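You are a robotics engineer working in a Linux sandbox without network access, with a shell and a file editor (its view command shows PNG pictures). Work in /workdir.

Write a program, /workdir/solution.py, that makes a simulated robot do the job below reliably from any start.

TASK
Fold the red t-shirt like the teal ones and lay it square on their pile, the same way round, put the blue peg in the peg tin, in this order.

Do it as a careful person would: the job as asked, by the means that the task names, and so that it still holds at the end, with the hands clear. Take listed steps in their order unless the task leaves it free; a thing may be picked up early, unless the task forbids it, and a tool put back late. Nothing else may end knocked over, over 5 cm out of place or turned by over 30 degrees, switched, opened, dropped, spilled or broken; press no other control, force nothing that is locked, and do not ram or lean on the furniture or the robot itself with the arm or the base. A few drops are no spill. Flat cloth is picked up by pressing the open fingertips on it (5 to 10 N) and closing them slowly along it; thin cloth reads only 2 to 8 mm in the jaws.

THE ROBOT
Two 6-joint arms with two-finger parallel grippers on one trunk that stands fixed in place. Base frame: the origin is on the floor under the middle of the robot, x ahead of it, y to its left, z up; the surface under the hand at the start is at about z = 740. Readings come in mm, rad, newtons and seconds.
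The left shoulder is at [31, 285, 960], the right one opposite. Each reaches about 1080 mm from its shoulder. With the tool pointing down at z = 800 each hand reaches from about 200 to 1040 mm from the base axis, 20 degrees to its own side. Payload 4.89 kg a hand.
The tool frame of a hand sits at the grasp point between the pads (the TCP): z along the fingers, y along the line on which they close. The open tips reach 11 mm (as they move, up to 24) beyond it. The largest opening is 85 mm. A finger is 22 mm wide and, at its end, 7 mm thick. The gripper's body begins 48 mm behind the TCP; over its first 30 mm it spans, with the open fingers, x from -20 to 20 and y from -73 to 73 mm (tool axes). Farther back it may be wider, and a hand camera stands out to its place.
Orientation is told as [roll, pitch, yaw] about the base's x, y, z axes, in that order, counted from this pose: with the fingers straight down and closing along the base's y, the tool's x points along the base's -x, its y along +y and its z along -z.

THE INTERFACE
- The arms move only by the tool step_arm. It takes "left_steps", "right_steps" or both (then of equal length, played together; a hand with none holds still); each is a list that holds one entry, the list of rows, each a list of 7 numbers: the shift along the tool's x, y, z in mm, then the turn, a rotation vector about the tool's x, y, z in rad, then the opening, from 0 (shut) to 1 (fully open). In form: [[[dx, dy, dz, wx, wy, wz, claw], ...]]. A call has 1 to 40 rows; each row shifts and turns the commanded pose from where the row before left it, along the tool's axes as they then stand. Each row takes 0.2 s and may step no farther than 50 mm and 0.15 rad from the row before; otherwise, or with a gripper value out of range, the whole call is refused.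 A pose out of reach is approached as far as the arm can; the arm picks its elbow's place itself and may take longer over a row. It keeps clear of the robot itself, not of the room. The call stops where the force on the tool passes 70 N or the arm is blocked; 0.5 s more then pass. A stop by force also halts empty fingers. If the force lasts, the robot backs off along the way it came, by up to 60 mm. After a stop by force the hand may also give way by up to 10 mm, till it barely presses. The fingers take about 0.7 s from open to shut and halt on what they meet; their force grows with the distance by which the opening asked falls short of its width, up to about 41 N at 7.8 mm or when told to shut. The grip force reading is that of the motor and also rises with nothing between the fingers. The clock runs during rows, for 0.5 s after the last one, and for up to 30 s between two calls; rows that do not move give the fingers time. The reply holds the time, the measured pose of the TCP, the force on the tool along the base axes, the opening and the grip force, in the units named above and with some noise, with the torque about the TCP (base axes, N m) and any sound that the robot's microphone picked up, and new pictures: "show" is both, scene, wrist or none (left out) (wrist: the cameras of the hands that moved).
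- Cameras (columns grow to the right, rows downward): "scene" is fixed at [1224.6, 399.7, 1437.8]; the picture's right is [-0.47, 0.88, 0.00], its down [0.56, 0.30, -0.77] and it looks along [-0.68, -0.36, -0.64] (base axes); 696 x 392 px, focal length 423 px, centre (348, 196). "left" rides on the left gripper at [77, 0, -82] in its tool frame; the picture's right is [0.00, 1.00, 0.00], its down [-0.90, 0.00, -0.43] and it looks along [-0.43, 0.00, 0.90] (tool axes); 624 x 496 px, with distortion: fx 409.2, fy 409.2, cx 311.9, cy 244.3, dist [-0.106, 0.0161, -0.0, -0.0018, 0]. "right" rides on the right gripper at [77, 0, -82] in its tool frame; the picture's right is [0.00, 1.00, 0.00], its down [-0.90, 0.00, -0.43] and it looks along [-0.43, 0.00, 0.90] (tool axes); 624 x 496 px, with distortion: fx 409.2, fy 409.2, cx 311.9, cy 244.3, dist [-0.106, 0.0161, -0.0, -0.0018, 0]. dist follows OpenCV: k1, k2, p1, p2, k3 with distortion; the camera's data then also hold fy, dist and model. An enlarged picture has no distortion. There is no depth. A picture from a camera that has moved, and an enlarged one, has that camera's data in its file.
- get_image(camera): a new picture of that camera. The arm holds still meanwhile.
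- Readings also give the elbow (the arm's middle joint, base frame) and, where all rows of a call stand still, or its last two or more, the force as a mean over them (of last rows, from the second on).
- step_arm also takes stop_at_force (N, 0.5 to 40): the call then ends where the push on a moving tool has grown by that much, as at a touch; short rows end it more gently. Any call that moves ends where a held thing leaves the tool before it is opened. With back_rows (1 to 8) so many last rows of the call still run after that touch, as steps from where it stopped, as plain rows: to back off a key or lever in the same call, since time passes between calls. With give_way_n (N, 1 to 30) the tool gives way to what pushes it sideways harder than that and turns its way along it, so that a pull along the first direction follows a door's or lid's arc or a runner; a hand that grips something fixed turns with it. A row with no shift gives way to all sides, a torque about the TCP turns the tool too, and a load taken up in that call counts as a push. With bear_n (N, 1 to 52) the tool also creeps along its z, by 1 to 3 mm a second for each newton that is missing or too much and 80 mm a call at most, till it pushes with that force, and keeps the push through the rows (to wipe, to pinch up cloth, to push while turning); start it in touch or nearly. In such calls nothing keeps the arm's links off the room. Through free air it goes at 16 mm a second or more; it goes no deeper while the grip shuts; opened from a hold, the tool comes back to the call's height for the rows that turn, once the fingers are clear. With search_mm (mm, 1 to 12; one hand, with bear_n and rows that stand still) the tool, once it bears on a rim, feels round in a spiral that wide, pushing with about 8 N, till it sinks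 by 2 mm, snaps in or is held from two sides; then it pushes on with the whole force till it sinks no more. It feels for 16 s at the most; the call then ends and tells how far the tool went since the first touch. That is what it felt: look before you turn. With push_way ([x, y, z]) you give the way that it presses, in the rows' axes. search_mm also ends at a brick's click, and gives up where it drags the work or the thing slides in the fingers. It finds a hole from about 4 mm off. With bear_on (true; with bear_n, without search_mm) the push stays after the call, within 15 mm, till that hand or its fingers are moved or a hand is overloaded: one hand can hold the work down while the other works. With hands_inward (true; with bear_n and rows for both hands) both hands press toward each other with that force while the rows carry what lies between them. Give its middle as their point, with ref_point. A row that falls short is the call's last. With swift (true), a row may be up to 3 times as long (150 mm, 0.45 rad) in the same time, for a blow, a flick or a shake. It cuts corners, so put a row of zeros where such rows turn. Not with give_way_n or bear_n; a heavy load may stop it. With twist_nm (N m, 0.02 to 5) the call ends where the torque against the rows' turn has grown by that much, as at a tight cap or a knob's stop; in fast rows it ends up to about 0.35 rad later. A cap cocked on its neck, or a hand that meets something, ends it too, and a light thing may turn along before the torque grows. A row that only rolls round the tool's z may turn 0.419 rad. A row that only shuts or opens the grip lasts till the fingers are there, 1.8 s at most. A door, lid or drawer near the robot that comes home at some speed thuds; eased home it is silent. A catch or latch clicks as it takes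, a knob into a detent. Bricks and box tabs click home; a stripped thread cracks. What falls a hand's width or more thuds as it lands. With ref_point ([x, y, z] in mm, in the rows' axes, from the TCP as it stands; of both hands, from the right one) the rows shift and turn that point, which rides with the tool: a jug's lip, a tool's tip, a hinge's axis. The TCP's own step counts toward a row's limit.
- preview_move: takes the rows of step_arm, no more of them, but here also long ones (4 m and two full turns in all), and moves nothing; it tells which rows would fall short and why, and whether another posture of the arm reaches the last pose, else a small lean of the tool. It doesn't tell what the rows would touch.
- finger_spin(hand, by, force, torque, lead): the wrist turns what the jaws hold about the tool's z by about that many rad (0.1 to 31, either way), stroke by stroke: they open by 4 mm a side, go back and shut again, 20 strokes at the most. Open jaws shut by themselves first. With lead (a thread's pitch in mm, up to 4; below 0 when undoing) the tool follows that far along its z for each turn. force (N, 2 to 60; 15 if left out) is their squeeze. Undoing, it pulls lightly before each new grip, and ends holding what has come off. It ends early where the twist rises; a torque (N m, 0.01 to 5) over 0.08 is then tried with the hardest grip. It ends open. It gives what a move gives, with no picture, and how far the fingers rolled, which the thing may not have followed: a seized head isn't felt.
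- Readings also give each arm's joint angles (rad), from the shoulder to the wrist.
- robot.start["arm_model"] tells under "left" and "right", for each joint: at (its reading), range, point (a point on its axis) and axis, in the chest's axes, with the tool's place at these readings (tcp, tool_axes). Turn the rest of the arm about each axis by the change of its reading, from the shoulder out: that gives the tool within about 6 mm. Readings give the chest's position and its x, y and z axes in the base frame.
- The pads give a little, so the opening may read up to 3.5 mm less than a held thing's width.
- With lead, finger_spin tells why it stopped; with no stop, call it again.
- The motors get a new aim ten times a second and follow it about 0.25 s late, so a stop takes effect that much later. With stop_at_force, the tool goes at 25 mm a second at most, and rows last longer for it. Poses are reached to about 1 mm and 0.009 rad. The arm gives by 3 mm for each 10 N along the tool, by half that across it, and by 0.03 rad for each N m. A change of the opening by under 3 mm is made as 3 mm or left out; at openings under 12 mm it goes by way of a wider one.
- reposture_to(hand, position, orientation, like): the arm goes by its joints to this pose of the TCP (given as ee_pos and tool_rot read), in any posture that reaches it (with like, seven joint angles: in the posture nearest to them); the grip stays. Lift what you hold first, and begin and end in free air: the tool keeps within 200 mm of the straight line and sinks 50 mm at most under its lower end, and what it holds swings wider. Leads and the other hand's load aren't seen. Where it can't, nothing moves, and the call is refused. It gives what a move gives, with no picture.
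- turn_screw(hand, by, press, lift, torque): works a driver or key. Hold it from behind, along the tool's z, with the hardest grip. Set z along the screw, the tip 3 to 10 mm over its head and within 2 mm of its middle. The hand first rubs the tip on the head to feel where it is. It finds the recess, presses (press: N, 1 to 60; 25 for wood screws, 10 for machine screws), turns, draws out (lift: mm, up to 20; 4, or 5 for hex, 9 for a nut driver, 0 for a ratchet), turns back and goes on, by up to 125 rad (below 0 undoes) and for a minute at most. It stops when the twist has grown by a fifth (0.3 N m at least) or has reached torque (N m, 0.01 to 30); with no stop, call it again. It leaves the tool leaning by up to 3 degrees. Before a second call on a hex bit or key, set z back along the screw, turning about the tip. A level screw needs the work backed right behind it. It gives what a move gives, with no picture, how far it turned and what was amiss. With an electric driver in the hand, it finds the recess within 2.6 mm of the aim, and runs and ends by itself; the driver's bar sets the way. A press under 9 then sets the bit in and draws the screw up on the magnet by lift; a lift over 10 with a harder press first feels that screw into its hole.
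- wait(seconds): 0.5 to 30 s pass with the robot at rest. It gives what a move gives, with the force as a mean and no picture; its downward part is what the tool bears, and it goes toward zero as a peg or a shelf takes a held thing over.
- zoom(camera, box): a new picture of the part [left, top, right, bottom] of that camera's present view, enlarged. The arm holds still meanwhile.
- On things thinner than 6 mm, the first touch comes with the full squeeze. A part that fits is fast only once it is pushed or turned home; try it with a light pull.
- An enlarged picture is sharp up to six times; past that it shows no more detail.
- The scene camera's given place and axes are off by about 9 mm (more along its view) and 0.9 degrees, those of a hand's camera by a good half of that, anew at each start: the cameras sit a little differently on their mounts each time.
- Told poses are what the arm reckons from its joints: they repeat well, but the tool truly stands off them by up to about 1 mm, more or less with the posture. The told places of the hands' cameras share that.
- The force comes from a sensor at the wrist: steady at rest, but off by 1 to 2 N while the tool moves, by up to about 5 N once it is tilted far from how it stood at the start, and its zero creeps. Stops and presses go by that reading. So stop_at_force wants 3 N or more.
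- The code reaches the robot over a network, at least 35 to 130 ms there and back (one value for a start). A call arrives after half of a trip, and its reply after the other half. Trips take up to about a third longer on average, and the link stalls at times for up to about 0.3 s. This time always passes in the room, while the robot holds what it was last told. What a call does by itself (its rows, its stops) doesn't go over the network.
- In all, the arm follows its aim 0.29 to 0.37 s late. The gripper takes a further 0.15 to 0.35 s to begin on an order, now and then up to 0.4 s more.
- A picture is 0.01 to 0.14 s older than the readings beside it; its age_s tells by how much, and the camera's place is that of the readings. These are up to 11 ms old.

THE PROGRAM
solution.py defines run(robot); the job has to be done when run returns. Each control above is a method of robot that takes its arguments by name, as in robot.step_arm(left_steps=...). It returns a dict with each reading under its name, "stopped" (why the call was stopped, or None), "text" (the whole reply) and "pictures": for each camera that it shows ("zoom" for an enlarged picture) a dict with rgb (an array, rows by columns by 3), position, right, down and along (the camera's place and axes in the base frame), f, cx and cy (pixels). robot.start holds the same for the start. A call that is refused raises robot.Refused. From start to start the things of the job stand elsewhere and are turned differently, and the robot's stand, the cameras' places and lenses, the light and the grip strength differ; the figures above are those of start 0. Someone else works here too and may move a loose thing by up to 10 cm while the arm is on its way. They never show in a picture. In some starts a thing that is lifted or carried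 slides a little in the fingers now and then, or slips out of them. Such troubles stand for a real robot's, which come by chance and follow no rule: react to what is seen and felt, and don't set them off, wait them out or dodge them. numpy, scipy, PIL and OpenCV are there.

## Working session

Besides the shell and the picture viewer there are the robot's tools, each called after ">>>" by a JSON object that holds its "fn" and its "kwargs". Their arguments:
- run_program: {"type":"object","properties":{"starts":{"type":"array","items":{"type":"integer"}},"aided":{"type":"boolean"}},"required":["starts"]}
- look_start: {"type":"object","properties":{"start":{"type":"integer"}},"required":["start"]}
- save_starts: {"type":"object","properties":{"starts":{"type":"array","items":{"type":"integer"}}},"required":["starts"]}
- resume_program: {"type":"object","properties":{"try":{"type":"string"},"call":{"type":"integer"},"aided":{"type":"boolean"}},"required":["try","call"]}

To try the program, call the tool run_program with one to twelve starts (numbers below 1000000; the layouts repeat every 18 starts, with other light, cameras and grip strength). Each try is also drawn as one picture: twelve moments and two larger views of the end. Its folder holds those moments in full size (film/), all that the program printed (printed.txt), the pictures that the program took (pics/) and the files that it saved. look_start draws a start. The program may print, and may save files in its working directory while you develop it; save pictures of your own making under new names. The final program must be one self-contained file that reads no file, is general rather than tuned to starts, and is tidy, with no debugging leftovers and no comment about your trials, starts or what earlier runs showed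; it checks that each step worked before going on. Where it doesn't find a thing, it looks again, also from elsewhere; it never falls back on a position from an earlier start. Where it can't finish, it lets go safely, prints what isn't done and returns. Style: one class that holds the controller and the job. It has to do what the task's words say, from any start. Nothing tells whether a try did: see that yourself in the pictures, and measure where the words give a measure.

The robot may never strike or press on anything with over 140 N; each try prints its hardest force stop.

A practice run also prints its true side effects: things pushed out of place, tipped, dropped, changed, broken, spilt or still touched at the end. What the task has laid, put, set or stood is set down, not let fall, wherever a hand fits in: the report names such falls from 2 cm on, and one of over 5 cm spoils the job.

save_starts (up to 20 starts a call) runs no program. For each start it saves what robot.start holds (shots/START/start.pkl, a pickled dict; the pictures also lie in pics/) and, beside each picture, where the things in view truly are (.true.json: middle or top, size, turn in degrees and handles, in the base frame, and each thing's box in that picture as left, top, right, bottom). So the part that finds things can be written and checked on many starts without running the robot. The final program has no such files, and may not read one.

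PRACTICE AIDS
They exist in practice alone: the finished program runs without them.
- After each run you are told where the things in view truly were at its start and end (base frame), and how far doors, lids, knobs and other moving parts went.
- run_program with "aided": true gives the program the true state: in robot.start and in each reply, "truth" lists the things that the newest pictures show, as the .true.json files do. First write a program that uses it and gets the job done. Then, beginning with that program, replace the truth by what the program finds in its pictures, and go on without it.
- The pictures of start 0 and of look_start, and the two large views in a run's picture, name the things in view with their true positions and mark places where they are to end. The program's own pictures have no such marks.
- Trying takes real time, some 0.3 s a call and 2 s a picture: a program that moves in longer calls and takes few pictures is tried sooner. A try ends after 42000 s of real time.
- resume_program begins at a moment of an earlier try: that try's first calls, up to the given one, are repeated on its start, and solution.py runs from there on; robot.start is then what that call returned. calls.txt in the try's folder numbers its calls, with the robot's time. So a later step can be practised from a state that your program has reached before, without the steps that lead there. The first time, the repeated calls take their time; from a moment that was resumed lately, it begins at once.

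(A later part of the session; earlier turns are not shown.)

```bash
cd /workdir; R=$(ls -d runs/*_start1 | tail -1 | cut -c6-8); for d in runs/${R}_*; do echo $d; grep -E "^(RES|CAL|Runtime|[A-Z][a-zA-Z]*Error)" $d/log.txt; done; cut -c1-200 runs/${R}_start1/log.txt
```

```text
runs/006_start1
CAL left [  3.8  10.3 -44.6] [0.0055 0.0053 0.0176]
CAL right [ 0.5 -3.4  8.1] [-0.0026 -0.0099  0.0039]
RES edges {'near': np.float64(418.6), 'left': np.float64(218.1), 'right': np.float64(-1020.4)} 740.3 {'shirt': array([847.,  32.]), 'pile': array([ 621., -464.]), 'peg': array([ 525., -722.]), 'tin': array([ 647., -688.])}
RES pile [ 631.8 -462.3] -2.3 [214. 181.] 52.3
RES tin [ 646.7 -687.8] 40 [105.  79.]
RES peg [ 524.5 -719.8] -12 [71. 18.]
runs/006_start11
CAL left [ 0.2 -4.   8.4] [-0.0006 -0.0055  0.0017]
CAL right [-6.9  1.6  0.4] [-0.0074 -0.0093 -0.0054]
RES edges {'near': np.float64(419.4), 'left': np.float64(504.5), 'right': np.float64(-720.4)} 740.4 {'shirt': array([916., 403.]), 'pile': array([ 607., -126.]), 'peg': array([ 518., -337.]), 'tin': array([ 623., -388.])}
RES pile [ 614.8 -117.3] -7.4 [216. 182.] 51.9
RES tin [ 622.9 -387.9] 24 [105.  79.]
RES peg [ 518.3 -337.7] 76 [74. 18.]
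runs/006_start16
CAL left [-0.6 -4.1  9. ] [ 0.0024 -0.0045 -0.0026]
CAL right [-1.9 -3.9  5.8] [ 0.0013  0.0009 -0.0052]
RES edges {'near': np.float64(423.2), 'left': np.float64(608.9), 'right': np.float64(-618.0)} 740.3 {'shirt': array([884., 468.]), 'pile': array([646.,  -4.]), 'peg': array([ 524., -184.]), 'tin': array([ 701., -258.])}
RES pile [662.4 -12.3] -3.5 [207. 175.] 51.5
RES tin [ 705.8 -251.7] 63 [101.  76.]
RES peg [ 526.7 -179.9] -30 [70. 17.]
runs/006_start17
CAL left [ 2.  -0.5 -2.8] [-0.0015  0.005  -0.0002]
CAL right [-1.   5.8 -3.1] [ 0.0086 -0.0049  0.0016]
RES edges {'near': np.float64(420.2), 'left': np.float64(508.2), 'right': np.float64(-719.1)} 739.9 {'shirt': array([896., 328.]), 'pile': array([ 617., -175.]), 'peg': array([ 586., -438.]), 'tin': array([ 692., -372.])}
RES pile [ 627.3 -165.1] -1.0 [214. 180.] 51.0
RES tin [ 692.1 -371. ] 24 [105.  79.]
RES peg [ 585.2 -440.2] 56 [72. 19.]
runs/006_start4
CAL left [-1.9  0.  -4.3] [ 0.0046 -0.0053 -0.0081]
CAL right [-3.9  2.5 -5.6] [-0.0043  0.0012 -0.0061]
RES edges {'near': np.float64(268.5), 'left': np.float64(560.0), 'right': np.float64(-669.6)} 740.4 {'shirt': array([733., 384.]), 'pile': array([ 447., -114.]), 'peg': array([ 451., -408.]), 'tin': array([ 345., -327.])}
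RES pile [ 450.4 -106.1] 3.7 [220. 185.] 47.1
RES tin [ 344.2 -328.3] 32 [106.  80.]
RES peg [ 452.  -402.8] 39 [72. 18.]
runs/006_start6
CAL left [ 5.4 -2.5 -5.4] [ 0.0076  0.0007 -0.0001]
CAL right [-1.2 -1.7  8. ] [-0.0022  0.0018 -0.0035]
RES edges {'near': np.float64(273.0), 'left': np.float64(660.0), 'right': np.float64(-567.0)} 740.4 {'shirt': array([661., 519.]), 'pile': array([462.,  31.]), 'peg': array([ 448., -316.]), 'tin': array([ 541., -173.])}
RES pile [468.6  26.4] 0.5 [206. 174.] 51.5
RES tin [ 544.3 -167.9] 88 [101.  75.]
RES peg [ 451.7 -311.6] -3 [67. 18.]
#1 t=2.0 real 5 n=5 l [732, 297, 1260] F [0.5, 0.7, 0.4] w 85.2; r [756, -392, 1257] F [0.6, -0.1, 0.1] w 85.2;
#2 pic left survey
#3 pic right survey
#4 t=4.2 real 14 n=2 l [530, 340, 1243] F [-1.7, 0.5, 0.8] w 85.2; r [529, -460, 1244] F [0.6, -0.9, 0.6] w 85.2;
#5 pic left survey
#6 pic right survey
#7 t=6.4 real 22 n=3 r [458, -758, 1245] F [0.9, -0.6, 0.0] w 85.2;
#8 pic right survey
#9 t=9.3 real 31 n=6 l [610, 106, 1204] F [-0.7, 0.1, 0.9] w 85.2; r [544, -887, 1204] F [0.0, -0.3, 0.0] w 85.2;
#10 pic left survey
#11 pic right survey
#12 t=11.7 real 40 n=4 l [543, 136, 944] F [-0.4, 0.3, 2.0] w 85.2; r [515, -1002, 945] F [0.8, -0.8, 0.5] w 85.2;
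#13 pic left survey
#14 pic right survey
#15 t=14.4 real 49 n=5 l [507, 59, 1094] F [0.4, 0.8, 0.7] w 85.2; r [576, -880, 1094] F [0.4, 0.5, 0.5] w 85.2;
#16 pic left survey
#17 pic right survey
#18 t=16.8 real 58 n=8 l [538, 72, 776] F [-0.8, 0.6, 1.5] w 44.4;
#19 t=18.5 real 63 n=9 l [539, 72, 762] F [-1.0, 0.2, 1.7] w 44.4; stopped in row 6 (left hand): the force on the tool changed by as much as was asked; the commanded pose now lies on the row's line
#20 t=19.5 real 65 n=1 l [538, 72, 881] F [-0.6, 0.5, 0.3] w 44.4;
CAL left [  3.8  10.3 -44.6] [0.0055 0.0053 0.0176]
CAL right [ 0.5 -3.4  8.1] [-0.0026 -0.0099  0.0039]
RES edges {'near': np.float64(418.6), 'left': np.float64(218.1), 'right': np.float64(-1020.4)} 740.3 {'shirt': array([847.,  32.]), 'pile': array([ 621., -464.]), 'peg': array([ 525., -722.]), 'tin': 
#21 t=21.1 real 69 n=4 r [626, -407, 1032] F [0.0, 0.0, 0.5] w 85.2;
#22 pic right pile
#23 t=23.0 real 75 n=3 r [632, -462, 842] F [0.2, 0.3, 0.9] w 44.0;
#24 t=25.4 real 83 n=19 r [632, -462, 814] F [0.2, 0.0, 0.1] w 44.0; stopped in row 9 (right hand): the force on the tool changed by as much as was asked; the commanded pose now lies on the row's lin
#25 t=27.3 real 90 n=3 r [631, -405, 1032] F [0.1, 0.4, 0.3] w 85.2;
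#26 pic right pile
RES pile [ 631.8 -462.3] -2.3 [214. 181.] 52.3
#27 t=29.1 real 95 n=4 l [855, 82, 999] F [-0.4, 0.5, 0.8] w 85.2;
#28 pic left heap
#29 t=30.3 real 100 n=2 r [640, -629, 932] F [-0.1, 0.0, -0.4] w 85.2;
#30 pic right peg
RES tin [ 646.7 -687.8] 40 [105.  79.]
#31 t=31.3 real 104 n=1 r [530, -663, 931] F [0.0, -0.7, 1.2] w 85.2;
#32 pic right peg
RES peg [ 524.5 -719.8] -12 [71. 18.]
#33 t=33.0 real 110 n=1 r [639, -631, 933] F [-0.3, 0.5, -0.3] w 85.2;
#34 pic right peg
#35 t=34.8 real 115 n=1 r [534, -662, 932] F [-1.1, 0.3, 0.1] w 85.2;
#36 pic right peg
#37 t=37.2 real 122 n=4 r [554, -726, 880] F [0.5, -0.1, 0.4] w 85.2;
#38 pic right peg
#39 t=39.3 real 127 n=4 r [525, -719, 794] F [0.1, -0.8, 0.6] w 35.6;
#40 t=41.4 real 132 n=8 r [525, -720, 773] F [0.2, -0.4, 1.4] w 35.6; stopped in row 8 (right hand): the force on the tool changed by as much as was asked; the commanded pose now lies on the row's lin
#41 t=43.0 real 137 n=2 r [525, -719, 778] F [-0.1, -0.4, 0.8] w 15.9;
#42 t=44.5 real 141 n=4 r [524, -719, 885] F [0.3, -0.5, 0.0] w 15.9;
#43 t=46.6 real 146 n=3 r [668, -669, 895] F [-0.9, 0.2, 0.3] w 15.9;
#44 pic right peg
#45 t=49.0 real 153 n=4 r [646, -688, 800] F [0.7, -0.8, 0.8] w 15.9;
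#46 t=50.3 real 157 n=8 r [646, -688, 792] F [-0.1, 0.1, 1.7] w 15.9; stopped in row 4 (right hand): the force on the tool changed by as much as was asked; the commanded pose now lies on the row's lin
#47 t=52.6 real 161 n=6 r [646, -688, 893] F [0.2, -0.2, -0.5] w 30.0;
#48 t=54.3 real 164 n=2 r [702, -670, 932] F [0.5, 0.0, 0.3] w 85.2;
#49 pic right peg
#50 pic right peg
```

```bash
cd /workdir; ls; ls src dev runs | head -80; cat src/a_head.py
```

```text
dev
mont.py
pics
runs
shots
solution.py
src
start0
v
dev:
base.py
e1.py
e2.py
e3.py
fake.py
hooks.py
t1.py
vis.py

runs:
002_start0
003_start1
003_start16
003_start4
003_start6
005_start0
005_start10
005_start12
005_start13
005_start14
005_start16
005_start4
005_start5
005_start6
005_start7
005_start8
005_start9
006_start1
006_start11
006_start16
006_start17
006_start4
006_start6

src:
a_head.py
b_vision.py
d_peg.py
"""Fold the red t-shirt onto the teal pile, then put the blue peg in its tin."""
import itertools

import cv2
import numpy as np
from scipy.optimize import least_squares
from scipy.spatial.transform import Rotation

LEFT, RIGHT = "left", "right"
SIDE = {LEFT: 1, RIGHT: -1}
DOWN = np.diag([-1.0, 1.0, -1.0])  # tool axes with the fingers straight down
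OPEN = 85.0                        # widest opening, mm
ARM = 800.0                        # shoulder to first wrist joint, nearly straight, mm
ROLL = 2.85                        # usable roll of the wrist to either side, rad
PINCH = 44.0                       # opening from which cloth is pinched up, mm
SWIFT = 140.0                      # row length in free air, mm


class Folder:
    """Controls both arms and does the job.

    A hand's aim is [x, y, z, yaw, tilt x, tilt y, gap]: the place of its fingertips, with z
    counted from the table top, its turn about the vertical, its lean and its opening.
    A frame is (origin, angle) on the table; its u runs along the angle, its v to the left.
    A step that doesn't work raises RuntimeError.
    """

    def __init__(self, robot):
        self.robot = robot
        self.reading = robot.start
        self.table = 740.0
        self.edges = {}
        self.pile = None
        self.pile_size = None
        self.pile_top = 50.0
        self.sent, self.aim, self.mount, self.lens, self.base = {}, {}, {}, {}, {}
        for hand in SIDE:
            self.base[hand] = (np.array(robot.start["arm_model"][hand]["point"][0])
                               + robot.start["chest position"])
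            self.sync(hand)
            picture = robot.start["pictures"][hand]
            place, axes = self.sent[hand]
            view = np.column_stack([picture[k] for k in ("right", "down", "along")])
            self.mount[hand] = (axes.T @ (picture["position"] - place), axes.T @ view)
            self.lens[hand] = (np.array([[picture["f"], 0, picture["cx"]],
                                         [0, picture["fy"], picture["cy"]], [0, 0, 1]]),
                               np.array(picture["dist"], float))

    # ---------------------------------------------------------------- geometry

    @staticmethod
    def turn(vector):
        return cv2.Rodrigues(np.array(vector, float))[0]

    @staticmethod
    def along(angle):
        return np.array([np.cos(angle), np.sin(angle)])

    @staticmethod
    def angle(vector):
        return float(np.arctan2(vector[1], vector[0]))

    @staticmethod
    def wrap(angle, period=2 * np.pi):
        return (angle + period / 2) % period - period / 2

    @staticmethod
    def unit(vector):
        return vector / max(np.linalg.norm(vector), 1e-9)

    def world(self, frame, points):
        basis = np.array([self.along(frame[1]), self.along(frame[1] + np.pi / 2)])
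        return frame[0] + np.asarray(points, float) @ basis

    def local(self, frame, points):
        basis = np.array([self.along(frame[1]), self.along(frame[1] + np.pi / 2)])
        return (np.asarray(points, float) - frame[0]) @ basis.T

    def box(self, outline):
        """Frame (u along the long side), length and width of the rectangle round an outline."""
        centre, size, degrees = cv2.minAreaRect(outline.astype(np.float32))
        angle = np.radians(degrees) + (np.pi / 2 if size[1] > size[0] else 0)
        return (np.array(centre), self.wrap(angle, np.pi)), max(size), min(size)

    @staticmethod
    def area(outline):
        return cv2.contourArea(outline.astype(np.float32))

    @staticmethod
    def depth(outline, point):
        """How far a point lies inside an outline; negative outside."""
        return cv2.pointPolygonTest(outline.astype(np.float32), tuple(map(float, point)), True)

    @staticmethod
    def square(centre, half):
        return centre + half * np.array([[1, 1], [1, -1], [-1, -1], [-1, 1]])

    # -------------------------------------------------------------- kinematics

    @staticmethod
    def tip(gap):
        """How far the fingertips reach beyond the TCP at this opening."""
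        return np.sqrt(57.15 ** 2 - (gap / 2 - 5) ** 2) - 32.93

    def heading(self, hand, point):
        """Direction of the arm's plane when its wrist is over this point."""
        out = point[:2] - self.base[hand][:2]
        return self.angle(out) + SIDE[hand] * np.arcsin(134 / max(np.linalg.norm(out), 134))

    def distance(self, hand, points):
        return np.linalg.norm(points - self.base[hand][:2], axis=-1)

    def stretch(self, hand, place, axes):
        """Distance from the shoulder to the first wrist joint in this tool pose."""
        wrist = place - 242 * axes[:, 2]
        normal = np.append(self.along(self.heading(hand, wrist) + np.pi / 2), 0)
        reach = wrist - 100 * self.unit(np.cross(axes[:, 2], normal)) - self.base[hand]
        return np.linalg.norm(reach - normal * (reach @ normal))

    def plain_pose(self, aim, lean=(0, 0)):
        axes = self.turn([*lean, 0]) @ self.turn([*aim[4:6], 0]) @ self.turn([0, 0, aim[3]]) @ DOWN
        corner = 11 * abs(axes[2, 0]) + (aim[6] / 2 + 7) * abs(axes[2, 1])
        return aim[:3] + [0, 0, self.table + corner] - self.tip(aim[6]) * axes[:, 2], axes

    def least_lean(self, hand, aim, axis, most):
        """Smallest lean about a level axis that brings the aim within reach."""
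        low, high = 0.0, most
        if self.stretch(hand, *self.plain_pose(aim)) <= ARM:
            return axis * low
        for _ in range(9):
            middle = (low + high) / 2
            if self.stretch(hand, *self.plain_pose(aim, axis * middle)) <= ARM:
                high = middle
            else:
                low = middle
        return axis * high

    def tool_pose(self, hand, aim):
        """TCP and tool axes for an aim, leaning outward where the reach needs it."""
        axis = self.along(self.angle(aim[:2] - self.base[hand][:2]) - np.pi / 2)
        return self.plain_pose(aim, self.least_lean(hand, aim, axis, 1.4))

    def measured(self, hand):
        axes = Rotation.from_euler("xyz", self.reading[hand + "_tool_rot"]).as_matrix() @ DOWN
        return np.array(self.reading[hand + "_ee_pos"], float), axes

    def gap(self, hand):
        return self.reading[hand + "_gripper_width"]

    def push(self, hand):
        return self.reading[hand + "_force"][2]

    def sync(self, hand, gap=None, axes=None):
        """Take the measured pose as the commanded one."""
        place, measured_axes = self.measured(hand)
        axes = measured_axes if axes is None else axes
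        gap = min(self.gap(hand), OPEN) if gap is None else gap
        self.sent[hand] = place, axes
        swing = np.cross([0, 0, -1], axes[:, 2])
        tilt = self.unit(swing) * np.arccos(np.clip(-axes[2, 2], -1, 1))
        heading = self.heading(hand, place - 242 * axes[:, 2])
        yaw = heading + self.wrap(self.angle(-(self.turn(-tilt) @ axes)[:, 0]) - heading)
        aim = np.array([0, 0, 0, yaw, tilt[0], tilt[1], gap])
        aim[:3] = place - self.plain_pose(aim)[0]
        self.aim[hand] = aim

    # ------------------------------------------------------------------ motion

    def merged(self, aim, way):
        aim = aim.copy()
        for key, index in (("at", slice(0, 2)), ("z", 2), ("yaw", 3), ("tilt", slice(4, 6)), ("gap", 6)):
            if key in way:
                aim[index] = way[key]
        return aim

    def leg(self, starts, ends, poses, step, swing):
        """The fewest even rows that lead each hand from one aim to the next."""
        count = 1
        while True:
            rows, worst = {}, 0.0
            for hand in ends:
                rows[hand] = []
                place, axes = poses[hand]
                for i in range(1, count + 1):
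                    aim = starts[hand] + (ends[hand] - starts[hand]) * i / count
                    aim[6] = ends[hand][6]
                    new_place, new_axes = self.tool_pose(hand, aim)
                    shift = axes.T @ (new_place - place)
                    spin = cv2.Rodrigues(axes.T @ new_axes)[0].ravel()
                    worst = max(worst, np.linalg.norm(shift) / step, np.linalg.norm(spin) / swing)
                    rows[hand].append(([*shift, *spin, aim[6] / OPEN], aim, (new_place, new_axes)))
                    place, axes = new_place, new_axes
            if worst <= 1:
                return rows
            if count > 120:
                raise RuntimeError("no smooth way to the pose")
            count = max(count + 1, int(count * min(worst, 3)))

    def move(self, ways, step=45.0, **options):
        """Lead the hands through their ways: dicts of at, z, yaw, tilt, gap and step.

        Returns True where a stop that was asked for ended the move.
        """
        swift = step > 49
        if swift:
            options["swift"] = True
        aims = {hand: self.aim[hand] for hand in ways}
        poses = {hand: self.sent[hand] for hand in ways}
        rows = {hand: [] for hand in ways}
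        for legs in itertools.zip_longest(*ways.values(), fillvalue={}):
            ends = {hand: self.merged(aims[hand], way) for hand, way in zip(ways, legs)}
            size = min(way.get("step", step) for way in legs)
            for hand, part in self.leg(aims, ends, poses, size, 0.42 if swift else 0.14).items():
                rows[hand] += part
                poses[hand] = part[-1][2]
            aims = ends
        for first in range(0, len(rows[next(iter(ways))]), 40):
            parts = {hand: rows[hand][first:first + 40] for hand in ways}
            if self.play(parts, options):
                return True
        return False

    def play(self, parts, options):
        steps = {hand + "_steps": [[[float(x) for x in row[0]] for row in part]] for hand, part in parts.items()}
        try:
            self.reading = self.robot.step_arm(**steps, **options)
        except self.robot.Refused as refusal:
            raise RuntimeError(f"a move was refused: {refusal}") from None
        stop = self.reading["stopped"]
        touched = bool(stop) and "as much as was asked" in stop
        short = False
        for hand, part in parts.items():
            place = self.measured(hand)[0]
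            _, aim, pose = min(part, key=lambda row: np.linalg.norm(row[2][0] - place)) if stop else part[-1]
            if stop or np.linalg.norm(pose[0] - place) > 20:
                short = True
                self.sync(hand, aim[6], pose[1] if touched else None)
            else:
                self.aim[hand], self.sent[hand] = aim, pose
        if short and not touched:
            raise RuntimeError(stop or "an arm fell short of its aim")
        return touched

    def stance(self, hand, spot, closing, prefer=None):
        """Yaw and tilt for working at a spot with the fingers closing along an angle."""
        heading = self.heading(hand, spot)
        prefer = self.aim[hand][3] if prefer is None else prefer
        yaws = heading + self.wrap(closing - np.pi / 2 - heading, np.pi) + np.array([-np.pi, 0, np.pi])
        yaw = min(yaws[abs(yaws - heading) < ROLL], key=lambda option: abs(option - prefer))
        axis = self.along(closing)
        if axis @ self.along(heading - np.pi / 2) < 0:
            axis = -axis
        tilt = self.least_lean(hand, np.array([*spot, 0, yaw, 0, 0, 0]), axis, 0.5)
        return dict(at=spot, yaw=yaw, tilt=tilt)

    def rise(self, hand, height):
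        """The way, if one is needed, that takes the hand straight up to a height."""
        return [dict(z=height)] if self.aim[hand][2] < height - 5 else []

    def touch(self, hand, lowest):
        """Lower the hand till it touches; returns the height of the fingertips."""
        self.move({hand: [dict(z=lowest)]}, step=4, stop_at_force=3.5)
        return self.aim[hand][2]
```

```bash
cd /workdir; cat src/b_vision.py src/d_peg.py dev/hooks.py dev/t1.py
```

```text
    # ------------------------------------------------------------------ vision

    def camera(self, hand, pose):
        offset, view = self.mount[hand]
        return pose[0] + pose[1] @ offset, pose[1] @ view

    def to_plane(self, hand, pose, pixels, height):
        """Where the rays through these pixels meet the level plane at a height over the table."""
        place, view = self.camera(hand, pose)
        rays = cv2.undistortPoints(np.float64(pixels).reshape(-1, 1, 2), *self.lens[hand]).reshape(-1, 2)
        rays = np.column_stack([rays, np.ones(len(rays))]) @ view.T
        return place[:2] + rays[:, :2] * ((self.table + height - place[2]) / np.minimum(rays[:, 2:], -0.05))

    def to_pixels(self, hand, pose, points, height):
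        place, view = self.camera(hand, pose)
        points = (np.column_stack([points, np.full(len(points), self.table + height)]) - place) @ view
        return cv2.projectPoints(points, np.zeros(3), np.zeros(3), *self.lens[hand])[0].reshape(-1, 2)

    @staticmethod
    def in_view(pixels, margin):
        """Which pixels lie in the part of a hand's picture that its open fingers leave free."""
        col, row = pixels.T
        inside = (abs(col - 312) < 312 - margin) & (row > margin) & (row < 496 - margin)
        return inside & ((row < 292 - margin) | (abs(col - 312) < 110 - margin))

    def snap(self, hand):
        """A picture of a hand's camera as masks; colours are taken relative to the wood in it."""
        rgb = self.robot.get_image(camera=hand)["pictures"][hand]["rgb"]
        tone = np.log(cv2.GaussianBlur(rgb.astype(np.float32), (0, 0), 1) + 4)
        rg, gb = tone[..., 0] - tone[..., 1], tone[..., 1] - tone[..., 2]
        wood = (rg > 0.08) & (rg < 0.4) & (gb > 0.23) & (gb < 0.55)
        if wood.sum() > 500:
            rg, gb = rg - np.median(rg[wood]), gb - np.median(gb[wood])
        else:
            rg, gb = rg - 0.22, gb - 0.35
        return dict(hand=hand, pose=self.measured(hand),
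                    red=(rg > 0.26) & (gb < 0),
                    teal=(rg < -0.5) & (gb > -0.6),
                    blue=(gb < -0.55) & (rg < 0.1),
                    pale=(rg + gb < -0.15) & (rg > -0.4) & (rg < 0.1) & (gb > -0.55),
                    wood=rg + gb > -0.19)

    def blobs(self, shot, colour, height):
        """Outlines on the table of a colour's patches, each with whether it is wholly in view."""
        mask = cv2.morphologyEx(shot[colour].astype(np.uint8), cv2.MORPH_OPEN, np.ones((3, 3), np.uint8))
        if colour == "pale":
            mask = cv2.morphologyEx(mask, cv2.MORPH_OPEN, cv2.getStructuringElement(cv2.MORPH_ELLIPSE, (11, 11)))
        else:
            mask = cv2.morphologyEx(mask, cv2.MORPH_CLOSE, np.ones((5, 5), np.uint8))
        found = []
        for contour in cv2.findContours(mask, cv2.RETR_EXTERNAL, cv2.CHAIN_APPROX_NONE)[0]:
            if len(contour) > 30:
                pixels = contour.reshape(-1, 2)
                outline = self.to_plane(shot["hand"], shot["pose"], pixels, height)
                if self.on_table(outline.mean(0), -10):
                    found.append((outline, bool(self.in_view(pixels, 2).all())))
        return sorted(found, key=lambda blob: -self.area(blob[0]))

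    def on_table(self, points, margin):
        return self.table_margin(points) > margin

    def table_margin(self, points):
        """How far points lie within the table's near and side edges and the arms' range."""
        x, y = points[..., 0], points[..., 1]
        return np.minimum.reduce([x - self.edges.get("near", 200), 1150 - x,
                                  self.edges.get(LEFT, 900) - y, y - self.edges.get(RIGHT, -1100)])

    def view_aim(self, hand, spot, height, yaw, back=0.0):
        """The aim from which the camera sees a spot, from above it or drawn back toward the shoulder."""
        out = self.angle(spot - self.base[hand][:2])
        tilt = 0.22 * self.along(yaw + np.pi / 2) + np.arctan2(back, height) * self.along(out - np.pi / 2)
        aim = np.array([0, 0, 0, yaw, *tilt, OPEN])
        place = self.camera(hand, self.plain_pose(aim))[0]
        aim[:3] = np.append(spot - back * self.along(out), self.table + height) - place
        return aim

    @staticmethod
    def way_to(aim):
        return dict(at=aim[:2], z=aim[2], yaw=aim[3], tilt=aim[4:6], gap=aim[6])

    def reachable_view(self, hand, spot, height, yaw):
        for back in range(0, 600, 30):
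            aim = self.view_aim(hand, spot, height, yaw, back)
            if self.stretch(hand, *self.plain_pose(aim)) <= ARM:
                break
        return aim, back

    def best_view(self, hand, region, lowest, level):
        """An aim from which a region is wholly in view, as near and as upright as may be."""
        spot = (region.min(0) + region.max(0)) / 2
        heading = self.heading(hand, spot)
        region = cv2.convexHull(region.astype(np.float32)).reshape(-1, 2)
        best = None
        for yaw in heading + np.linspace(-2.7, 2.7, 13):
            for height in range(lowest, 700, 70):
                aim, back = self.reachable_view(hand, spot, height, yaw)
                seen = self.in_view(self.to_pixels(hand, self.plain_pose(aim), region, level), 18)
                cost = height / 3 + back + 25 * abs(yaw - self.aim[hand][3]) + 1000 * (1 - seen.mean())
                if best is None or cost < best[0]:
                    best = cost, aim
                if seen.all():
                    break
        return best[1]

    def look(self, hand, region, lowest, level=0.0):
        """Take a picture of a region of the table, with the other hand out of the way."""
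        aim = self.best_view(hand, region, lowest, level)
        other = RIGHT if hand == LEFT else LEFT
        ways = {hand: self.rise(hand, 120) + [self.way_to(aim)]}
        ways.update(self.make_room(other, min(region[:, 1].min(), aim[1]) if hand == LEFT
                                   else max(region[:, 1].max(), aim[1])))
        self.move(ways, SWIFT)
        return self.snap(hand)

    def make_room(self, hand, y):
        """The ways, if any are needed, that take an idle hand well to its own side of y."""
        side = SIDE[hand]
        if side * (self.aim[hand][1] - y) > 300:
            return {}
        rest = np.array([480.0, side * max(side * y + 340, 260)])
        return {hand: self.rise(hand, 120) + [dict(at=rest, z=300, yaw=-side * np.pi / 2, tilt=(0, 0))]}

    def pick_out(self, shot, thing):
        """The outline of a thing in a picture and whether it is whole, or None."""
        colour, level, least, most = {"shirt": ("red", 4, 6000, 250000),
                                      "pile": ("teal", self.pile_top, 8000, 90000),
                                      "peg": ("blue", 20, 400, 2600),
                                      "tin": ("pale", 32, 4000, 12500)}[thing]
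        for outline, whole in self.blobs(shot, colour, level):
            if not least < self.area(outline) < most:
                continue
            if thing in ("peg", "tin"):
                frame, length, width = self.box(outline)
                if self.pile is not None and (abs(self.local(self.pile, frame[0])) < self.pile_size / 2).all():
                    continue
                if not (45 < length < 95 and width < 45 if thing == "peg" else whole and length < 135 and width > 55):
                    continue
            return outline, whole
        return None

    def find(self, hand, thing, region, lowest):
        """The outline of a thing: looked for where it is expected, round there, then everywhere."""
        level = self.pile_top if thing == "pile" else 0
        centre = (region.min(0) + region.max(0)) / 2
        places = [region, self.square(centre, 200)]
        places += [self.square(np.array([x, SIDE[hand] * y]), 190) for y in (50, 350, 620) for x in (500, 800)]
        for place in places:
            for _ in range(3):
                found = self.pick_out(self.look(hand, place, lowest, level), thing)
                if found is None:
                    break
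                outline, whole = found
                if whole:
                    return outline
                place = outline.mean(0) + 1.25 * (outline - outline.mean(0))
        raise RuntimeError(f"the {thing} isn't to be seen")

    # ------------------------------------------------------------------ survey

    def rim(self, shot):
        """Pixels on the border of the table top."""
        mask = cv2.morphologyEx((shot["wood"] | shot["red"]).astype(np.uint8), cv2.MORPH_OPEN, np.ones((5, 5), np.uint8))
        contours = cv2.findContours(mask, cv2.RETR_EXTERNAL, cv2.CHAIN_APPROX_NONE)[0]
        if not contours:
            return np.zeros((0, 2))
        pixels = max(contours, key=cv2.contourArea).reshape(-1, 2)
        return pixels[self.in_view(pixels, 4)][::3]

    def find_edges(self, shot):
        """The table's near edge and its edge on this hand's side, as far as a picture shows them."""
        hand, pixels = shot["hand"], self.rim(shot)
        if len(pixels) < 20:
            return
        points = self.to_plane(hand, shot["pose"], pixels, 0)
        for name, values, sign in (("near", points[:, 0], -1), (hand, points[:, 1], SIDE[hand])):
            support = (abs(values[:, None] - values) < 6).sum(1)
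            outermost = sign * values > (sign * values).max() - 25
            if name not in self.edges and support[outermost].max() > 25:
                self.edges[name] = float(np.median(values[outermost & (support > 25)]))

    def calibrate(self, hand, shots):
        """Fit the camera's true seat on the hand, so that the table's edges agree in all pictures."""
        offset, view = self.mount[hand]
        lines = np.array([self.edges["near"], self.edges[hand]])
        samples = []
        for shot in shots:
            pixels = self.rim(shot)
            if len(pixels):
                miss = abs(self.to_plane(hand, shot["pose"], pixels, 0) - lines)
                keep = (miss.min(1) < 22) & (miss.max(1) > 40)
                if keep.any():
                    samples.append((shot["pose"], pixels[keep], miss[keep].argmin(1)))

        def errors(x):
            self.mount[hand] = offset + x[:3], self.turn(x[3:6]) @ view
            misses = [self.local((lines + x[6:8], x[8]), self.to_plane(hand, pose, pixels, 0))[np.arange(len(edge)), edge]
                      for pose, pixels, edge in samples]
            return np.concatenate(misses + [x[:3] / 4, x[3:6] / 0.008])

        fit = least_squares(errors, np.zeros(9), loss="soft_l1", x_scale=[1, 1, 1, .002, .002, .002, 1, 1, .002]).x
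        errors(fit)
        self.edges["near"], self.edges[hand] = lines + fit[6:8]

    def survey(self):
        """Find the table, set the cameras right on its edges and note where the things lie."""
        shots = {hand: [] for hand in SIDE}

        def take(views):
            self.move({hand: [self.way_to(self.reachable_view(hand, *view)[0])] for hand, view in views.items()}, SWIFT)
            for hand in views:
                shots[hand].append(self.snap(hand))

        for x, y in ((800, 330), (470, 400), (400, 700), (330, 150)):
            views = {hand: (np.array([x, side * y - 60.0]), 600, 0.0) for hand, side in SIDE.items()
                     if x > 450 or hand not in self.edges or ("near" not in self.edges and hand == LEFT)}
            if views:
                take(views)
            for hand in views if x < 700 else ():
                self.find_edges(shots[hand][-1])
        if len(self.edges) < 3:
            raise RuntimeError("the table's edges aren't to be seen")
        for inset, height, yaw in ((170, 560, 1.6), (70, 300, 0.0), (110, 450, -1.6)):
            spots = {hand: np.array([max(self.edges["near"] + inset, 420), self.edges[hand] - side * inset])
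                     for hand, side in SIDE.items()}
            take({hand: (spot, height, self.heading(hand, spot) + SIDE[hand] * yaw) for hand, spot in spots.items()})
        spot = np.array([max(self.edges["near"] + 120, 430), self.edges[LEFT] - 150])
        self.move({LEFT: [dict(at=spot, z=150, yaw=0, tilt=(0, 0), gap=PINCH), dict(z=15, step=60)]}, SWIFT)
        rise = self.touch(LEFT, -20)
        self.table += rise
        for hand in SIDE:
            self.aim[hand][2] -= rise
        self.move({LEFT: [dict(z=120)]}, SWIFT)
        for hand in SIDE:
            self.calibrate(hand, shots[hand])
        self.seen = {}
        for thing in ("shirt", "pile", "peg", "tin"):
            found = [blob for hand in SIDE for shot in shots[hand] if (blob := self.pick_out(shot, thing))]
            self.seen[thing] = (max(found, key=lambda blob: (blob[1], self.area(blob[0])))[0] if found
                                else self.square(np.array([650.0, 0.0]), 200))

    def find_pile(self):
        """Measure the pile; its frame's u points to the collars."""
        outline = self.find(RIGHT, "pile", self.seen["pile"], 380)
        (centre, angle), length, width = self.box(outline)
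        u, v = self.local((centre, angle), outline).T
        reach = [np.median(abs(u[(sign * u > length / 4) & (abs(v) < width / 8)])) for sign in (1, -1)]
        self.pile = centre, angle if reach[0] < reach[1] else self.wrap(angle + np.pi)
        self.pile_size = np.array([length, width])
        self.seen["pile"] = outline

    def feel_pile(self):
        """Touch the pile lightly for its height."""
        self.move({RIGHT: [dict(at=self.pile[0], z=150, tilt=(0, 0), gap=PINCH), dict(z=self.pile_top + 30, step=60)]}, SWIFT)
        self.pile_top = self.touch(RIGHT, 5)

    # --------------------------------------------------------------------- peg

    def locate(self, thing):
        """Frame of the peg or the tin, seen from right above it."""
        outline = self.seen[thing]
        for _ in range(3):
            centre = outline.mean(0)
            outline = self.find(RIGHT, thing, self.square(centre, 65), 280)
            if np.linalg.norm(outline.mean(0) - centre) < 30:
                break
        self.seen[thing] = outline
        return self.middle(outline, thing)

    def middle(self, outline, thing):
        frame = self.box(outline)[0]
        if thing == "peg":
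            moments = cv2.moments(cv2.convexHull(outline.astype(np.float32)))
            frame = frame[0], np.arctan2(2 * moments["mu11"], moments["mu20"] - moments["mu02"]) / 2
            points = self.local(frame, outline)
            frame = self.world(frame, (points.min(0) + points.max(0)) / 2), frame[1]
        return frame

    def peg_in_tin(self):
        """Whether a picture from above shows the peg within the tin's rim."""
        tin = self.locate("tin")
        found = self.pick_out(self.snap(RIGHT), "peg")
        if found is None:
            return False
        self.seen["peg"] = found[0]
        return self.depth(self.seen["tin"], found[0].mean(0)) > 12 and np.linalg.norm(found[0].mean(0) - tin[0]) < 35

    def hover(self, thing, frame):
        """Bring the fingers across a thing, looking at it on the way in case it has been moved."""
        for _ in range(4):
            stance = self.stance(RIGHT, frame[0], frame[1] + np.pi / 2)
            gap = OPEN if thing == "peg" else 0
            over = dict(stance, at=frame[0] + 30 * self.along(stance["yaw"]), z=130, gap=gap)
            self.move({RIGHT: self.rise(RIGHT, 110) + [over]}, SWIFT if thing == "peg" else 70)
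            shot = self.snap(RIGHT)
            found = self.pick_out(shot, thing)
            if found is None or np.linalg.norm(self.middle(found[0], thing)[0] - frame[0]) < 18:
                return stance, found is not None
            frame = self.middle(found[0], thing)
        raise RuntimeError(f"the {thing} doesn't stay in place")

    def take_peg(self):
        stance, seen = self.hover("peg", self.locate("peg"))
        if not seen:
            raise RuntimeError("the peg is no longer where it was seen")
        self.move({RIGHT: [dict(stance, z=75, gap=36), dict(z=32, step=25)]})
        floor = self.touch(RIGHT, 1)
        self.move({RIGHT: [dict(z=floor + 2.5), dict(gap=0)]})
        self.move({RIGHT: [dict(z=floor + 20, step=12), dict(z=120)]})
        if not 8 < self.gap(RIGHT) < 28:
            raise RuntimeError("the peg isn't in the fingers")

    def stow_peg(self):
        """Put the peg in the tin."""
        tin = self.locate("tin")
        self.take_peg()
        stance, _ = self.hover("tin", tin)
        self.move({RIGHT: [dict(stance, z=75), dict(z=35, step=20)]})
        floor = self.touch(RIGHT, 3)
        self.move({RIGHT: [dict(z=floor + 1), dict(gap=30), dict(z=floor + 30, step=15), dict(z=130)]})
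        if not self.peg_in_tin():
            raise RuntimeError("the peg isn't in the tin")



import time, pickle, traceback
class Spy:
    def __init__(s,r):
        s.r=r; s.start=r.start; s.Refused=r.Refused; s.f=open('log.txt','w'); s.t0=time.time(); s.n=0; s.tag=''
    def say(s,*a): print(*a,file=s.f,flush=True)
    def step_arm(s,**k):
        l=s.r.step_arm(**k); s.n+=1; hs=[h for h in SIDE if h+'_steps' in k]
        extra=[x for x in l['text'].split('\n') if ': [' not in x and x.split(':')[0] not in('t','left_gripper_width','right_gripper_width','left_grip_force','right_grip_force')]
        s.say(f"#{s.n} t={l['t']:.1f} real {time.time()-s.t0:.0f} n={len(k[hs[0]+'_steps'][0])}",*[f"{h[0]} {np.round(l[h+'_ee_pos']).astype(int).tolist()} F {l[h+'_force']} w {l[h+'_gripper_width']};" for h in hs],*[e[:130] for e in extra])
        return l
    def get_image(s,camera):
        r=s.r.get_image(camera=camera); s.n+=1
        pickle.dump((r['pictures'][camera],r.get('truth'),s.owner.mount.get(camera),s.owner.measured(camera) if camera in SIDE else None,s.owner.table),open(f'p{s.n:03d}_{s.tag}.pkl','wb'))
        t=next((x for x in (r.get('truth') or []) if 'red' in x['name']),{})
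        s.say(f'#{s.n} pic',camera,s.tag,*[np.array(t[k]).astype(int).tolist() for k in('own_corners','neck','top_z') if k in t])
        return r
    def wait(s,**k): s.n+=1; return s.r.wait(**k)
HEAP={0:(594.5,169.1),1:(560,-23),2:(472,376),3:(555,355),4:(651,364),5:(606,466),6:(612,498),7:(535,167),8:(605,230),9:(586,212),10:(557,226),11:(511,232),12:(507,239),13:(533,174),14:(549,243),15:(491,396),16:(648,434),17:(606,309)}
def layout(robot): return min(HEAP,key=lambda i:np.linalg.norm(np.array(robot.start['left_ee_pos'][:2])-HEAP[i]))
def spied(cls,robot):
    spy=Spy(robot); f=cls(spy); spy.owner=f; f.say=spy.say; return f,spy
def run(robot):
    f,spy=spied(Folder,robot)
    m0=dict(f.mount)
    try:
        spy.tag='survey'; f.survey()
        for h in SIDE: spy.say('CAL',h,(f.mount[h][0]-m0[h][0]).round(1),cv2.Rodrigues(f.mount[h][1]@m0[h][1].T)[0].ravel().round(4))
        spy.say('RES edges',{k:round(v,1) for k,v in f.edges.items()},round(f.table,1),{k:v.mean(0).round() for k,v in f.seen.items()})
        spy.tag='pile'; f.find_pile(); f.feel_pile(); f.find_pile()
        spy.say('RES pile',f.pile[0].round(1),round(np.degrees(f.pile[1]),1),f.pile_size.round(),round(f.pile_top,1))
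        spy.tag='heap'; f.find(LEFT,'shirt',f.seen['shirt'],400)
        spy.tag='peg'
        for th in('tin','peg'):
            fr=f.locate(th); spy.say('RES',th,fr[0].round(1),round(np.degrees(fr[1])),np.round(f.box(f.seen[th])[1:]))
        f.stow_peg(); print('ok')
    except Exception: spy.say(traceback.format_exc()); print('FAIL')
```

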